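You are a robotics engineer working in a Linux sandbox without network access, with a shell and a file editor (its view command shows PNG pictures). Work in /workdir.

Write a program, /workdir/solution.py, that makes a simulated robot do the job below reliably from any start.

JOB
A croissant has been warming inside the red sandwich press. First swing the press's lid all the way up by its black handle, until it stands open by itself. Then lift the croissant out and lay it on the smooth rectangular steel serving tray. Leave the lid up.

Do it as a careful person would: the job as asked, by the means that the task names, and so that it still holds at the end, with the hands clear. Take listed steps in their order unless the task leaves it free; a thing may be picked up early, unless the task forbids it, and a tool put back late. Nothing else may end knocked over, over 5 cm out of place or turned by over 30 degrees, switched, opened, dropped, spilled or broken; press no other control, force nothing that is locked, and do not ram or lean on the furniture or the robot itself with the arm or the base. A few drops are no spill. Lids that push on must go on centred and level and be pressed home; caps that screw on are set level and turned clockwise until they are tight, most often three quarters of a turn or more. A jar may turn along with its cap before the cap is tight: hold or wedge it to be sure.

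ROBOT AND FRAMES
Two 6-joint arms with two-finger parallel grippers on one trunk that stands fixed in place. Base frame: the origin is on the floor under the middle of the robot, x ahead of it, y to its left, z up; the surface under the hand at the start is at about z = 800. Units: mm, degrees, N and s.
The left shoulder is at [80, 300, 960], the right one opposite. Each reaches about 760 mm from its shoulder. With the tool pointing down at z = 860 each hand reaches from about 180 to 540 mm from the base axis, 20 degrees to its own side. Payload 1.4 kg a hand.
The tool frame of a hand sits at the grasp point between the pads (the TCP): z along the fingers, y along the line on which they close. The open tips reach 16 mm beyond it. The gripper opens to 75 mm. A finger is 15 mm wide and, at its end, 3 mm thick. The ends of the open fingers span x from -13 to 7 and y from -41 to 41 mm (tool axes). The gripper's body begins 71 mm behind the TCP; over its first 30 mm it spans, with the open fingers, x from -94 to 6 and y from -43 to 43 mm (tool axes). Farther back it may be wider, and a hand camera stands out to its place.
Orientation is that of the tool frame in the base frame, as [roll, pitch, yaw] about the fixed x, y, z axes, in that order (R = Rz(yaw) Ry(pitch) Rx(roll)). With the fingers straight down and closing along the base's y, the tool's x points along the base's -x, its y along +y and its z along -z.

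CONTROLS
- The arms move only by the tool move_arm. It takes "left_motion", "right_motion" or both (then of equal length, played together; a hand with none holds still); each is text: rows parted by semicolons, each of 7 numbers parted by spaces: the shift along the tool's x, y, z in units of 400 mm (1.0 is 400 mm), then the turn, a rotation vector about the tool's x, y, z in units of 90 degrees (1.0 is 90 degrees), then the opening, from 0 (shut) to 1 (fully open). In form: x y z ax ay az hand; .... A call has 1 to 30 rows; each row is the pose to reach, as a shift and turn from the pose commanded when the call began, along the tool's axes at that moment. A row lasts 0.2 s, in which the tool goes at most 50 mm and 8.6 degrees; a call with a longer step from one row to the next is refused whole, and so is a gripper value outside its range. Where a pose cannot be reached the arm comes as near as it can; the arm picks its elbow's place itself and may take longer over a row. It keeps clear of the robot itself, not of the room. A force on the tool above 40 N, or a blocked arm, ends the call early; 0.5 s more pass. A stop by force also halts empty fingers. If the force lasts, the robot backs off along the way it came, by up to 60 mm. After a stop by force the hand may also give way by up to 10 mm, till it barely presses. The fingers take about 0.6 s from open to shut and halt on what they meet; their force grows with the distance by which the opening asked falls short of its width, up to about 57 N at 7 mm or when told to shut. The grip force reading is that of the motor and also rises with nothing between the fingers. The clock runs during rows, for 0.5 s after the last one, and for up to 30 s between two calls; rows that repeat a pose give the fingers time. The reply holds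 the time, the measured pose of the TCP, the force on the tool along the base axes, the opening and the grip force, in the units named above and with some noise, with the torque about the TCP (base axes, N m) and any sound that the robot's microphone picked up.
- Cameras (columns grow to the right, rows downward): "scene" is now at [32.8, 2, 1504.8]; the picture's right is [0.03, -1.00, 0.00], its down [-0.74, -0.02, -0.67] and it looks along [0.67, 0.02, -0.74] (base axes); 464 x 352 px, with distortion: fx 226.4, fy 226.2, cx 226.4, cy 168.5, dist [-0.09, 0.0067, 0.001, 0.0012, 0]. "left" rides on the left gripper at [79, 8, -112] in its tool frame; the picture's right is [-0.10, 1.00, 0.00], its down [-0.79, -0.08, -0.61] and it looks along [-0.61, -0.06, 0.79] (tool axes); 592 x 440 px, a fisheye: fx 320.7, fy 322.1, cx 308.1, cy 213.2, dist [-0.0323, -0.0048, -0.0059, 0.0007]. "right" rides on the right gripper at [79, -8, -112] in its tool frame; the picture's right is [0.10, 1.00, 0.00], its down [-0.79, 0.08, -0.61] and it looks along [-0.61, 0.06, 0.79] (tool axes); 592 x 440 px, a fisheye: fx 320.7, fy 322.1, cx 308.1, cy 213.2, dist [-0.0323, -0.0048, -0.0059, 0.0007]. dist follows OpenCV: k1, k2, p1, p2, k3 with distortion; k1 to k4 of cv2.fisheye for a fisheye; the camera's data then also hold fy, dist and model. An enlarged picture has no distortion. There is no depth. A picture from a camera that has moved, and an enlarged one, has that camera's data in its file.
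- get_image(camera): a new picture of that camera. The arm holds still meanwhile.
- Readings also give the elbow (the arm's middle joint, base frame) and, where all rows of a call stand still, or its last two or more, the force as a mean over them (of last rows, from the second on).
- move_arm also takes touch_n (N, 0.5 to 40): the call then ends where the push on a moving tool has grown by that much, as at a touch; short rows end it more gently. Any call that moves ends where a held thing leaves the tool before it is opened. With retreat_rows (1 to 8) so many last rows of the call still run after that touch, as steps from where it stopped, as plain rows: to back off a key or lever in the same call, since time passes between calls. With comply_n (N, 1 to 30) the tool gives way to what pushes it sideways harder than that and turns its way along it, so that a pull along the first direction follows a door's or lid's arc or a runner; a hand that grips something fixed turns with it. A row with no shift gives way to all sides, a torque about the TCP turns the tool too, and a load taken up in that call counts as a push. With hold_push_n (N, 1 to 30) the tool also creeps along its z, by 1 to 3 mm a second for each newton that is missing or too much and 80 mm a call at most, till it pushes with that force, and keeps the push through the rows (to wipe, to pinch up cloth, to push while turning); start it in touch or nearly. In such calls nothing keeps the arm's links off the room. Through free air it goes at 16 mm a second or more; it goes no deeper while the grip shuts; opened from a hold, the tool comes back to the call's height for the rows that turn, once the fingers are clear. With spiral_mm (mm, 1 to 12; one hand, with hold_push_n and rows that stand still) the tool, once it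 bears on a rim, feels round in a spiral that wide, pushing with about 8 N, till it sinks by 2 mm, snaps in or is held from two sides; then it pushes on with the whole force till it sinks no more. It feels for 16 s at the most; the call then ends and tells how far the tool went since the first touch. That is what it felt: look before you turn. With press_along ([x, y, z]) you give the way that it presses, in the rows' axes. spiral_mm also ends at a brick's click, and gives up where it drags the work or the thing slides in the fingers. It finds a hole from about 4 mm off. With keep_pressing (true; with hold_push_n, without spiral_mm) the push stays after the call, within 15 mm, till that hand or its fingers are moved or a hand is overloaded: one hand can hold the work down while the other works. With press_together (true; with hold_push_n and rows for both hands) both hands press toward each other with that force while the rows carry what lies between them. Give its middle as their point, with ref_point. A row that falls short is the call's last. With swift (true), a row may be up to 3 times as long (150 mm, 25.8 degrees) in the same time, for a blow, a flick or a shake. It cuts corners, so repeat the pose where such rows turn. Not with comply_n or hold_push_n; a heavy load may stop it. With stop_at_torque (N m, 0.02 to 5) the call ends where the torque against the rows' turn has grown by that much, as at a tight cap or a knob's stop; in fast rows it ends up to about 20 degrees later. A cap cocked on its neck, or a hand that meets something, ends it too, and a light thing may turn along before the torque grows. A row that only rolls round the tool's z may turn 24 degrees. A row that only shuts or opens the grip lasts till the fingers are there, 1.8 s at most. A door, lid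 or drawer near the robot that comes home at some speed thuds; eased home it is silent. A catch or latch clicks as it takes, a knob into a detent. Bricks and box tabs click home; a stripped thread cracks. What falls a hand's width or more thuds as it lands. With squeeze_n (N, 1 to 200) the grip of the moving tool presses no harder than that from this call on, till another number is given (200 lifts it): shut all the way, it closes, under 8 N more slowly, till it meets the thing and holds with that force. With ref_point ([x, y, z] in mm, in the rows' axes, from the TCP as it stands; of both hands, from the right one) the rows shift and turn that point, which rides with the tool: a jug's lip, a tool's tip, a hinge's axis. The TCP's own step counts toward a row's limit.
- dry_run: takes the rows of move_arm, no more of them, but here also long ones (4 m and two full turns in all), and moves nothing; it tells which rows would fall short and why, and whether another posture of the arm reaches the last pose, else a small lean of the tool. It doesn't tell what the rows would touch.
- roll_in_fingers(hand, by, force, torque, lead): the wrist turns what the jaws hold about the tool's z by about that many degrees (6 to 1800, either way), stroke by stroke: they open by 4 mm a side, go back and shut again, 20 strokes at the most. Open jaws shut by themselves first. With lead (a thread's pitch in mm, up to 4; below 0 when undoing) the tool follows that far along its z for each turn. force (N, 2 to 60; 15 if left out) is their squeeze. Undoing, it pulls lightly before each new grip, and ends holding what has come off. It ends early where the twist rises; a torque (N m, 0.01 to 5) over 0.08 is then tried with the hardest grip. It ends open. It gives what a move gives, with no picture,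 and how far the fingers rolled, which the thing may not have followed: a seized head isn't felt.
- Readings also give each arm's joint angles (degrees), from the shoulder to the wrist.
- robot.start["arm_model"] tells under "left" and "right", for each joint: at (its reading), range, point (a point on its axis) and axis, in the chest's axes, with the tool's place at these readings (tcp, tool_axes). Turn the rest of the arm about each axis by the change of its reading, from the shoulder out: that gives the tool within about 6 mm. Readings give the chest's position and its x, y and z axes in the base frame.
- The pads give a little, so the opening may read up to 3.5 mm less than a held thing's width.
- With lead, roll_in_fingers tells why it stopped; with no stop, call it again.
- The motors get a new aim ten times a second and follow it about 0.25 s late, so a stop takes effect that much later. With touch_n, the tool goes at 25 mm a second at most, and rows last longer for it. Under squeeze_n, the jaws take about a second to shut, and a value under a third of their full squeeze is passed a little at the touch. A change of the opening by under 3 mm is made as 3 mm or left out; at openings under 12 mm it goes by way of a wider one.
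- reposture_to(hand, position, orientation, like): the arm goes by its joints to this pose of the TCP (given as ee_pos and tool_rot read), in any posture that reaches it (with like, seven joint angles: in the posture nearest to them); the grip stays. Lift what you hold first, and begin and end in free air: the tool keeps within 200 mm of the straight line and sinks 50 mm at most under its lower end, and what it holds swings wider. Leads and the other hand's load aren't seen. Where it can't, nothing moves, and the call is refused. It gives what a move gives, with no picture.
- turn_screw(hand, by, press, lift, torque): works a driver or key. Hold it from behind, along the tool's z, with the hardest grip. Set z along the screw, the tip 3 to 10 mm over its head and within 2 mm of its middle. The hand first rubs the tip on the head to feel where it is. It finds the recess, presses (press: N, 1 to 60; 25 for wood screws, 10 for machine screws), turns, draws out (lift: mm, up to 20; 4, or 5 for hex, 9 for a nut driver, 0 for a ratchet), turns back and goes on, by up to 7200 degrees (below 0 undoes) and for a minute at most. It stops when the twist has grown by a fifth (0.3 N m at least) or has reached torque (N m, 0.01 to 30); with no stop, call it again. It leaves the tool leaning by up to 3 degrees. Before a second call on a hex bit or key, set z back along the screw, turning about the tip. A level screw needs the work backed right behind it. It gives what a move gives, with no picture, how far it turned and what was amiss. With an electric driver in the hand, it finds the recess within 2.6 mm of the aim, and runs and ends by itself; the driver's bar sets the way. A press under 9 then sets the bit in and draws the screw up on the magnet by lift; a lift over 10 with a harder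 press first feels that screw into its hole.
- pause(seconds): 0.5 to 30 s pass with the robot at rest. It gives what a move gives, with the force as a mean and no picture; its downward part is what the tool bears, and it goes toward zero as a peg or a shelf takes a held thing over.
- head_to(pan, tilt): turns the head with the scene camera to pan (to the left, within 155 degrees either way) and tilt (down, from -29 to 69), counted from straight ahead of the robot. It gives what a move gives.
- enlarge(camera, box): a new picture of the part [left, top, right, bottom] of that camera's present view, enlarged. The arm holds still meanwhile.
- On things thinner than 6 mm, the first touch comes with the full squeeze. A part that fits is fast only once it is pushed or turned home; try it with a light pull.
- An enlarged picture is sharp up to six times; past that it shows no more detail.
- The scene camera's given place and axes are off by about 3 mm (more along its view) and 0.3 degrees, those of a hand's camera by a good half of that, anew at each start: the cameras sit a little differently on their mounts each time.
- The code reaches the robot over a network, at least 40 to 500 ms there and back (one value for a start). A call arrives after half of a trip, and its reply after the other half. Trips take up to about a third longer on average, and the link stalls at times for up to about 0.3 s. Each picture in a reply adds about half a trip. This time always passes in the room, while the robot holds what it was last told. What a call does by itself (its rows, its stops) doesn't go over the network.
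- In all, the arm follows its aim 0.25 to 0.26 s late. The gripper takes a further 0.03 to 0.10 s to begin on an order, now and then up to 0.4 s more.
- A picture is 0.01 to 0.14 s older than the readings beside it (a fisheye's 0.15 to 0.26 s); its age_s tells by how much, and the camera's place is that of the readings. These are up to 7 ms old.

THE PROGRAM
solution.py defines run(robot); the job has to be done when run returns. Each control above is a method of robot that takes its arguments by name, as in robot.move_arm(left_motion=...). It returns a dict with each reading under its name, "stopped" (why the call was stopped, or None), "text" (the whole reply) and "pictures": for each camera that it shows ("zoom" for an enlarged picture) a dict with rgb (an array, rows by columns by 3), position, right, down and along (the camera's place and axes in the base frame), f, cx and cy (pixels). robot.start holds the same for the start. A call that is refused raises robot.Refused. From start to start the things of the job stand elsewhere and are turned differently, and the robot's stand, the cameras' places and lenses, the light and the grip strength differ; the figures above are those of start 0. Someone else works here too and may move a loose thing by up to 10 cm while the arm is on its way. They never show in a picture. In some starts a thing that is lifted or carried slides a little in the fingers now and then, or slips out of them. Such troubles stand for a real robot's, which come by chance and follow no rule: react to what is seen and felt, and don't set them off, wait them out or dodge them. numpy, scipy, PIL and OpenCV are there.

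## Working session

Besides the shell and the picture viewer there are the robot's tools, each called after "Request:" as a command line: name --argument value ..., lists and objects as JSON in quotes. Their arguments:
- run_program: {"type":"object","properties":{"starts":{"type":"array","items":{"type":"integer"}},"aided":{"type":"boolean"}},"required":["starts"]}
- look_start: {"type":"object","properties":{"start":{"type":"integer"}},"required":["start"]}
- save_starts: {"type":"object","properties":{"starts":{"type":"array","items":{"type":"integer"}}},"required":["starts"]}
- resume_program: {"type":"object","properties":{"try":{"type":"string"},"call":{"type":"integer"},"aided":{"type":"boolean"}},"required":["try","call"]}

Start 0 reads:
time: 0.0
left_ee_pos: [306.3, 299.7, 885.2]
left_tool_rot: [179.5, 0.3, 179.3]
left_contact_force: [0.0, -1.1, 0.2]
left_wrist_torque: [0.02, 0.0, -0.02]
left_grip_width: 75.0
left_grasp_force: 0.1
left_joint angles: [0.5, 7.8, 0.0, 118.3, 53.6, 90.5, -0.2]
left_elbow: [116.0, 300.1, 1222.1]
right_ee_pos: [397.6, -299.5, 884.6]
right_tool_rot: [-179.6, 0.2, -179.4]
right_contact_force: [0.8, 0.2, 0.6]
right_wrist_torque: [0.0, 0.0, 0.0]
right_grip_width: 75.0
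right_grasp_force: 0.1
right_joint angles: [0.3, 26.7, 0.0, 93.4, 59.7, 90.4, -0.3]
right_elbow: [199.0, -299.1, 1196.0]
chest position: [-0.1, -0.1, 960.1]
chest axes: [[1.0, 0.0, 0.0], [0.0, 1.0, 0.0], [0.0, 0.0, 1.0]]
head pan, tilt: [1.5, 48.0]
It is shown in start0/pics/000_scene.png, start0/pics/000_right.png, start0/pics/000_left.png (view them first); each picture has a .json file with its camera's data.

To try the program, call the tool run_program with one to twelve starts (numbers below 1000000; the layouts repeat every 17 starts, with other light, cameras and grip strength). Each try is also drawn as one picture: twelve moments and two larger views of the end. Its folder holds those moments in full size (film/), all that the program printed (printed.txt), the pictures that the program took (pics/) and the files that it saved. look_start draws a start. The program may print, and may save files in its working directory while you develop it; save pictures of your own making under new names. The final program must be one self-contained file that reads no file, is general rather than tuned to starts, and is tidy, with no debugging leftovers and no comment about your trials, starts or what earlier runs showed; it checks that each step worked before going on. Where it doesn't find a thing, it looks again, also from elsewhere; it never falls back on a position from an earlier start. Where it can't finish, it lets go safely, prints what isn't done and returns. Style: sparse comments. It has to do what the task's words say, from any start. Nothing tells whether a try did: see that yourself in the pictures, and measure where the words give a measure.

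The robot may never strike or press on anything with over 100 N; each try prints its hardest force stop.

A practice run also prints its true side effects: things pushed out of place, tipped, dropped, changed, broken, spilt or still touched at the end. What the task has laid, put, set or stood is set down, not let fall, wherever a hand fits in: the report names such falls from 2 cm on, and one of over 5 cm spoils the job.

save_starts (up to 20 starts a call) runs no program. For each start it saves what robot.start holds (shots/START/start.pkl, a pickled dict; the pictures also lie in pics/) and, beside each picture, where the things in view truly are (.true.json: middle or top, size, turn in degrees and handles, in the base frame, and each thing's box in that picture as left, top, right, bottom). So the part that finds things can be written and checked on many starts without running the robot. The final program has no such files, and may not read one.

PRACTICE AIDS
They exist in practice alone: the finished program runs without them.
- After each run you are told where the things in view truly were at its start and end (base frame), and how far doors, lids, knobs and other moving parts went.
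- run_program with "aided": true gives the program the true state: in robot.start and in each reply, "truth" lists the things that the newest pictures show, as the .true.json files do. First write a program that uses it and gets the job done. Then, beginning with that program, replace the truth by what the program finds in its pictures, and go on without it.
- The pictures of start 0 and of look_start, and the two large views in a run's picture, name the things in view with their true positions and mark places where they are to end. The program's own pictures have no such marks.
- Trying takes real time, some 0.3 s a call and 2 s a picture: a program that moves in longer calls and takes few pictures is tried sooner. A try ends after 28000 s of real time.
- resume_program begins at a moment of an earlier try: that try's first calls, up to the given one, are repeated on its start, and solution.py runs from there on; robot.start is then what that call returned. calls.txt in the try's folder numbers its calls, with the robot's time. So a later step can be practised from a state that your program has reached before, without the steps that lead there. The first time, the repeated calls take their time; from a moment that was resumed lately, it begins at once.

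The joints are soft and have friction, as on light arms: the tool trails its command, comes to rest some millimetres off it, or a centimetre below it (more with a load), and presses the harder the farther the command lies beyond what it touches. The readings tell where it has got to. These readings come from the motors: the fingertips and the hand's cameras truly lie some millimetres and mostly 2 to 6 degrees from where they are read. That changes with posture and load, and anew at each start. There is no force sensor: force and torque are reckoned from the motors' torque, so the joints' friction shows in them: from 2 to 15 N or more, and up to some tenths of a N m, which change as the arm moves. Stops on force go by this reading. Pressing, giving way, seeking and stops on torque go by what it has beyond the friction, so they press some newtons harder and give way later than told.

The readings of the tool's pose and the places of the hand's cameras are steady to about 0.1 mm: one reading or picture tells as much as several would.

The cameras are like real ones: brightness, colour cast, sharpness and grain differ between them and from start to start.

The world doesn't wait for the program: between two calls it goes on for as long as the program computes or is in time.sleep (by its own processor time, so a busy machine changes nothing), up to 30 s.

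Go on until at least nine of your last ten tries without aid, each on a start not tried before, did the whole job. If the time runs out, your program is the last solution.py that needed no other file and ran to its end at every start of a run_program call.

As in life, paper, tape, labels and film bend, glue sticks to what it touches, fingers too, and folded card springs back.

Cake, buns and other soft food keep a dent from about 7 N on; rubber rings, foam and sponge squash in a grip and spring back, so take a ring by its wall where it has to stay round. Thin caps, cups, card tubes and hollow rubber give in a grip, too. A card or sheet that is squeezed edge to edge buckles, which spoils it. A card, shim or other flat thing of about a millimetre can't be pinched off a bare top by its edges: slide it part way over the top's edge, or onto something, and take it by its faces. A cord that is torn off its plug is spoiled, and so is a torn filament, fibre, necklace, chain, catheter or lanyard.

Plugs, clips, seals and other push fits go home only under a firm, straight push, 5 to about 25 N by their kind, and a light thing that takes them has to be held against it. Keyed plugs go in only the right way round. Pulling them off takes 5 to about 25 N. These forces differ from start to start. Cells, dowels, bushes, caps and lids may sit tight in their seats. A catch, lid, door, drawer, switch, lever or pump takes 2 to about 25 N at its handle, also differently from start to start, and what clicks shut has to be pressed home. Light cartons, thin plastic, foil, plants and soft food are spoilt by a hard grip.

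```bash
cd /workdir; ls -laR . | head -50; cat start0/pics/*.json; nproc; free -g; python3 -c "import cv2, scipy, numpy; print(cv2.__version__, scipy.__version__, numpy.__version__)"; pip list 2>/dev/null
```

```text
.:
total 16
drwxr-xr-x  4 agent agent 4096 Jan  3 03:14 .
drwxr-xr-x 22 root  root  4096 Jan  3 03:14 ..
drwxr-xr-x  2 agent agent 4096 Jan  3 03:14 pics
drwxr-xr-x  3 agent agent 4096 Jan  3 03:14 start0

./pics:
total 8
drwxr-xr-x 2 agent agent 4096 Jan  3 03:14 .
drwxr-xr-x 4 agent agent 4096 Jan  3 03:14 ..

./start0:
total 12
drwxr-xr-x 3 agent agent 4096 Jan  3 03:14 .
drwxr-xr-x 4 agent agent 4096 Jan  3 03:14 ..
drwxr-xr-x 2 agent agent 4096 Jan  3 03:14 pics

./start0/pics:
total 868
drwxr-xr-x 2 agent agent   4096 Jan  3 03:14 .
drwxr-xr-x 3 agent agent   4096 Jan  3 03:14 ..
-rw-r--r-- 1 agent agent    274 Jan  1  1970 000_left.json
-rw-r--r-- 1 agent agent 311708 Jan  1  1970 000_left.png
-rw-r--r-- 1 agent agent    275 Jan  1  1970 000_right.json
-rw-r--r-- 1 agent agent 271624 Jan  1  1970 000_right.png
-rw-r--r-- 1 agent agent    267 Jan  1  1970 000_scene.json
-rw-r--r-- 1 agent agent 277005 Jan  1  1970 000_scene.png
{"position": [228.1, 306.9, 996.4], "right": [0.1098, 0.9939, 0.0078], "down": [0.7837, -0.0914, 0.6144], "along": [0.6114, -0.0613, -0.7889], "f": 320.7, "cx": 308.1, "cy": 213.2, "fy": 322.1, "dist": [-0.0323, -0.0048, -0.0059, 0.0007], "model": "fisheye", "age_s": 0.208}{"position": [317.2, -306.8, 996.0], "right": [-0.1079, 0.9942, -0.0072], "down": [0.7845, 0.0896, 0.6136], "along": [0.6107, 0.0605, -0.7896], "f": 320.7, "cx": 308.1, "cy": 213.2, "fy": 322.1, "dist": [-0.0323, -0.0048, -0.0059, 0.0007], "model": "fisheye", "age_s": 0.188}{"position": [32.8, 2.0, 1504.8], "right": [0.0258, -0.9997, 0.0], "down": [-0.7431, -0.0192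, -0.6689], "along": [0.6687, 0.0173, -0.7433], "f": 226.4, "cx": 226.4, "cy": 168.5, "fy": 226.2, "dist": [-0.09, 0.0067, 0.001, 0.0012, 0], "model": "radial", "age_s": 0.04}2
               total        used        free      shared  buff/cache   available
Mem:               3           0           3           0           0           3
Swap:              0           0           0
4.12.0 1.16.1 2.3.5
```

View /workdir/start0/pics/000_scene.png

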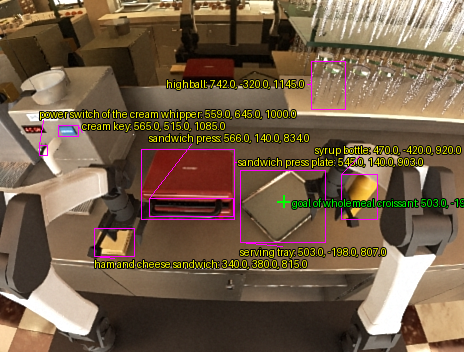

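View /workdir/start0/pics/000_right.png

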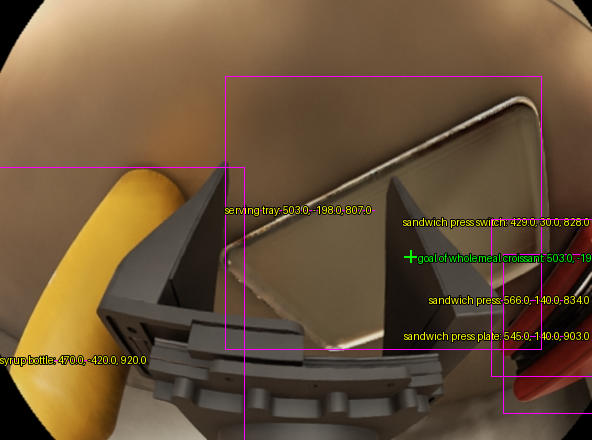

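View /workdir/start0/pics/000_left.png

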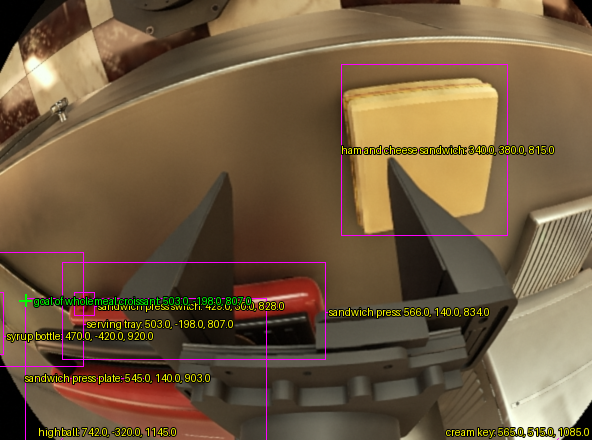

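Request:
save_starts --starts '[0,1,2,3,4,5,6,7,8,9,10,11,12,13,14,15,16]'

```text
shots/0: start.pkl, pics/000_scene.true.json, pics/000_right.true.json, pics/000_left.true.json
shots/1: start.pkl, pics/000_scene.true.json, pics/000_right.true.json, pics/000_left.true.json
shots/2: start.pkl, pics/000_scene.true.json, pics/000_right.true.json, pics/000_left.true.json
shots/3: start.pkl, pics/000_scene.true.json, pics/000_right.true.json, pics/000_left.true.json
shots/4: start.pkl, pics/000_scene.true.json, pics/000_right.true.json, pics/000_left.true.json
shots/5: start.pkl, pics/000_scene.true.json, pics/000_right.true.json, pics/000_left.true.json
shots/6: start.pkl, pics/000_scene.true.json, pics/000_right.true.json, pics/000_left.true.json
shots/7: start.pkl, pics/000_scene.true.json, pics/000_right.true.json, pics/000_left.true.json
shots/8: start.pkl, pics/000_scene.true.json, pics/000_right.true.json, pics/000_left.true.json
shots/9: start.pkl, pics/000_scene.true.json, pics/000_right.true.json, pics/000_left.true.json
shots/10: start.pkl, pics/000_scene.true.json, pics/000_right.true.json, pics/000_left.true.json
shots/11: start.pkl, pics/000_scene.true.json, pics/000_right.true.json, pics/000_left.true.json
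shots/12: start.pkl, pics/000_scene.true.json, pics/000_right.true.json, pics/000_left.true.json
shots/13: start.pkl, pics/000_scene.true.json, pics/000_right.true.json, pics/000_left.true.json
shots/14: start.pkl, pics/000_scene.true.json, pics/000_right.true.json, pics/000_left.true.json
shots/15: start.pkl, pics/000_scene.true.json, pics/000_right.true.json, pics/000_left.true.json
shots/16: start.pkl, pics/000_scene.true.json, pics/000_right.true.json, pics/000_left.true.json
```

```bash
cd /workdir; ls -R shots/0; cat shots/0/pics/000_scene.true.json; echo; python3 -c "
import pickle
s=pickle.load(open('shots/0/start.pkl','rb'))
for k,v in s.items():
    if k=='pictures':
        for c,p in v.items(): print(c,{a:(b if a!='rgb' else b.shape) for a,b in p.items()})
    else: print(k,':',v)
"
```

```text
shots/0:
pics
start.pkl

shots/0/pics:
000_left.json
000_left.png
000_left.true.json
000_right.json
000_right.png
000_right.true.json
000_scene.json
000_scene.png
000_scene.true.json
{"time_s": 0.0, "things": [{"name": "sandwich press plate", "centre": [545.0, 140.0, 903.0], "handles": [[384.0, 140.0, 908.0]], "moves": "turns", "axis": [0.0, 1.0, 0.0], "pivot": [683.0, 140.0, 871.0], "now": 4.3, "shut_open": [0.0, 100.0], "box": [141, 149, 234, 219]}, {"name": "serving tray", "centre": [503.0, -198.0, 807.0], "size": [200.0, 280.0, 14.0], "yaw": -142.0, "tilt": 0, "foot_top_z": [800.0, 814.0], "box": [240, 170, 325, 242]}, {"name": "ham and cheese sandwich", "centre": [340.0, 380.0, 815.0], "corners": [[292.0, 331.0, 808.0], [388.0, 331.0, 823.0], [388.0, 428.0, 822.0], [292.0, 429.0, 823.0]], "top_z": 831.0, "box": [94, 228, 134, 256]}, {"name": "syrup bottle", "centre": [470.0, -420.0, 920.0], "size": [66.0, 66.0, 240.0], "yaw": -180.0, "tilt": 0, "foot_top_z": [800.0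, 1040.0], "box": [341, 174, 377, 219]}, {"name": "sandwich press switch", "centre": [429.0, 30.0, 828.0], "handles": [[427.0, 30.0, 821.0]], "moves": "turns", "axis": [0.0, -1.0, 0.0], "pivot": [430.0, 30.0, 828.0], "now": -7.0, "shut_open": [-7.0, 7.0]}, {"name": "sandwich press", "centre": [566.0, 140.0, 834.0], "size": [300.0, 263.0, 67.0], "yaw": -90.0, "tilt": 0, "foot_top_z": [800.0, 867.0], "box": [149, 198, 233, 216]}, {"name": "cream key", "centre": [565.0, 515.0, 1085.0], "handles": [[561.0, 515.0, 1085.0]], "moves": "slides", "axis": [1.0, 0.0, 0.0], "now": -0.0, "shut_open": [0.0, 4.0], "box": [58, 125, 78, 136]}, {"name": "power switch of the cream whipper", "centre": [559.0, 645.0, 1000.0], "handles": [[551.0, 645.0, 1000.0]], "moves": "turns", "axis": [1.0, 0.0, 0.0], "pivot": [570.0, 645.0, 1000.0], "now": 90.0, "shut_open": [0.0, 90.0], "box": [39, 145, 47, 155]}, {"name": "highball", "centre": [742.0, -320.0, 1145.0], "size": [66.0, 66.0, 140.0], "yaw": -105.0, "tilt": 180, "foot_top_z": [1075.0, 1215.0], "box": [311, 61, 345, 109]}]}
stopped : None
text : time: 0.0
left_ee_pos: [306.3, 299.7, 885.2]
left_tool_rot: [179.5, 0.3, 179.3]
left_contact_force: [0.0, -1.1, 0.2]
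left_wrist_torque: [0.02, 0.0, -0.02]
left_grip_width: 75.0
left_grasp_force: 0.1
left_joint angles: [0.5, 7.8, 0.0, 118.3, 53.6, 90.5, -0.2]
left_elbow: [116.0, 300.1, 1222.1]
right_ee_pos: [397.6, -299.5, 884.6]
right_tool_rot: [-179.6, 0.2, -179.4]
right_contact_force: [0.8, 0.2, 0.6]
right_wrist_torque: [0.0, 0.0, 0.0]
right_grip_width: 75.0
right_grasp_force: 0.1
right_joint angles: [0.3, 26.7, 0.0, 93.4, 59.7, 90.4, -0.3]
right_elbow: [199.0, -299.1, 1196.0]
chest position: [-0.1, -0.1, 960.1]
chest axes: [[1.0, 0.0, 0.0], [0.0, 1.0, 0.0], [0.0, 0.0, 1.0]]
head pan, tilt: [1.5, 48.0]
time : 0.0
left_ee_pos : [306.3, 299.7, 885.2]
left_tool_rot : [179.5, 0.3, 179.3]
left_contact_force : [0.0, -1.1, 0.2]
left_wrist_torque : [0.02, 0.0, -0.02]
left_grip_width : 75.0
left_grasp_force : 0.1
left_joint angles : [0.5, 7.8, 0.0, 118.3, 53.6, 90.5, -0.2]
left_elbow : [116.0, 300.1, 1222.1]
right_ee_pos : [397.6, -299.5, 884.6]
right_tool_rot : [-179.6, 0.2, -179.4]
right_contact_force : [0.8, 0.2, 0.6]
right_wrist_torque : [0.0, 0.0, 0.0]
right_grip_width : 75.0
right_grasp_force : 0.1
right_joint angles : [0.3, 26.7, 0.0, 93.4, 59.7, 90.4, -0.3]
right_elbow : [199.0, -299.1, 1196.0]
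chest position : [-0.1, -0.1, 960.1]
chest axes : [[1.0, 0.0, 0.0], [0.0, 1.0, 0.0], [0.0, 0.0, 1.0]]
head pan, tilt : [1.5, 48.0]
scene {'position': array([  32.8,    2. , 1504.8]), 'right': array([ 0.0258, -0.9997,  0.    ]), 'down': array([-0.7431, -0.0192, -0.6689]), 'along': array([ 0.6687,  0.0173, -0.7433]), 'f': 226.4, 'cx': 226.4, 'cy': 168.5, 'fy': 226.2, 'dist': array([-0.09  ,  0.0067,  0.001 ,  0.0012,  0.    ]), 'model': 'radial', 'age_s': 0.04, 'rgb': (352, 464, 3)}
right {'position': array([ 317.2, -306.8,  996. ]), 'right': array([-0.1079,  0.9942, -0.0072]), 'down': array([0.7845, 0.0896, 0.6136]), 'along': array([ 0.6107,  0.0605, -0.7896]), 'f': 320.7, 'cx': 308.1, 'cy': 213.2, 'fy': 322.1, 'dist': array([-0.0323, -0.0048, -0.0059,  0.0007]), 'model': 'fisheye', 'age_s': 0.188, 'rgb': (440, 592, 3)}
left {'position': array([228.1, 306.9, 996.4]), 'right': array([0.1098, 0.9939, 0.0078]), 'down': array([ 0.7837, -0.0914,  0.6144]), 'along': array([ 0.6114, -0.0613, -0.7889]), 'f': 320.7, 'cx': 308.1, 'cy': 213.2, 'fy': 322.1, 'dist': array([-0.0323, -0.0048, -0.0059,  0.0007]), 'model': 'fisheye', 'age_s': 0.208, 'rgb': (440, 592, 3)}
arm_model : {'left': {'at': [0.48, 7.77, 0.0, 118.34, 53.62, 90.47, -0.19], 'range': [[-148.0, 173.0], [-88.0, 118.0], [0.0, 0.0], [2.0, 175.0], [-88.0, 88.0], [2.0, 178.0], [-118.0, 118.0]], 'point': [[60.0, 300.0, -40.9], [80.0, 299.8, 0.0], [80.0, 299.8, 0.0], [115.7, 299.5, 261.6], [349.0, 297.6, 165.7], [388.8, 297.2, 91.9], [349.5, 297.9, 56.4]], 'axis': [[0.0, 0.0, -1.0], [0.0084, 1.0, 0.0], [0.0, 0.0, 0.0], [0.0084, 1.0, 0.0], [0.0084, 1.0, 0.0], [1.0, -0.0084, 0.0048], [-0.0049, -0.0081, 1.0]], 'slides': [False, False, False, False, False, False, False], 'tcp': [306.2, 299.4, -74.8], 'tool_axes': [[-0.9999, 0.0116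, -0.0048], [0.0116, 0.9999, 0.0082], [0.0049, 0.0081, -1.0]]}, 'right': {'at': [0.33, 26.68, 0.0, 93.41, 59.69, 90.36, -0.32], 'range': [[-148.0, 173.0], [-88.0, 118.0], [0.0, 0.0], [2.0, 175.0], [-88.0, 88.0], [2.0, 178.0], [-118.0, 118.0]], 'point': [[60.0, -300.0, -40.9], [80.0, -299.9, 0.0], [80.0, -299.9, 0.0], [198.5, -299.2, 235.9], [440.6, -297.8, 165.0], [480.4, -297.6, 91.1], [441.0, -298.1, 55.7]], 'axis': [[0.0, 0.0, 1.0], [-0.0057, 1.0, 0.0], [0.0, 0.0, 0.0], [-0.0057, 1.0, 0.0], [-0.0057, 1.0, 0.0], [-1.0, -0.0057, -0.0037], [0.0038, -0.0062, -1.0]], 'slides': [False, False, False, False, False, False, False], 'tcp': [397.5, -299.4, -75.5], 'tool_axes': [[-0.9999, -0.0113, -0.0037], [-0.0112, 0.9999, -0.0063], [0.0038, -0.0062, -1.0]]}}
```

```bash
cd /workdir; mkdir -p dev; cat > dev/mont.py <<'E'
import pickle, numpy as np, cv2
ims=[]
for i in range(17):
    s=pickle.load(open(f'shots/{i}/start.pkl','rb'))
    im=s['pictures']['scene']['rgb'][:,:,::-1].copy()
    im=cv2.resize(im,(696,528),interpolation=cv2.INTER_CUBIC)
    cv2.putText(im,str(i),(5,25),0,0.9,(0,255,0),2)
    ims.append(im)
ims.append(np.zeros_like(ims[0]))
for k in range(3):
    g=ims[k*6:k*6+6]
    cv2.imwrite(f'dev/m{k}.png',np.vstack([np.hstack(g[:3]),np.hstack(g[3:])]))
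E
python3 dev/mont.py
```

```text
(no output)
```

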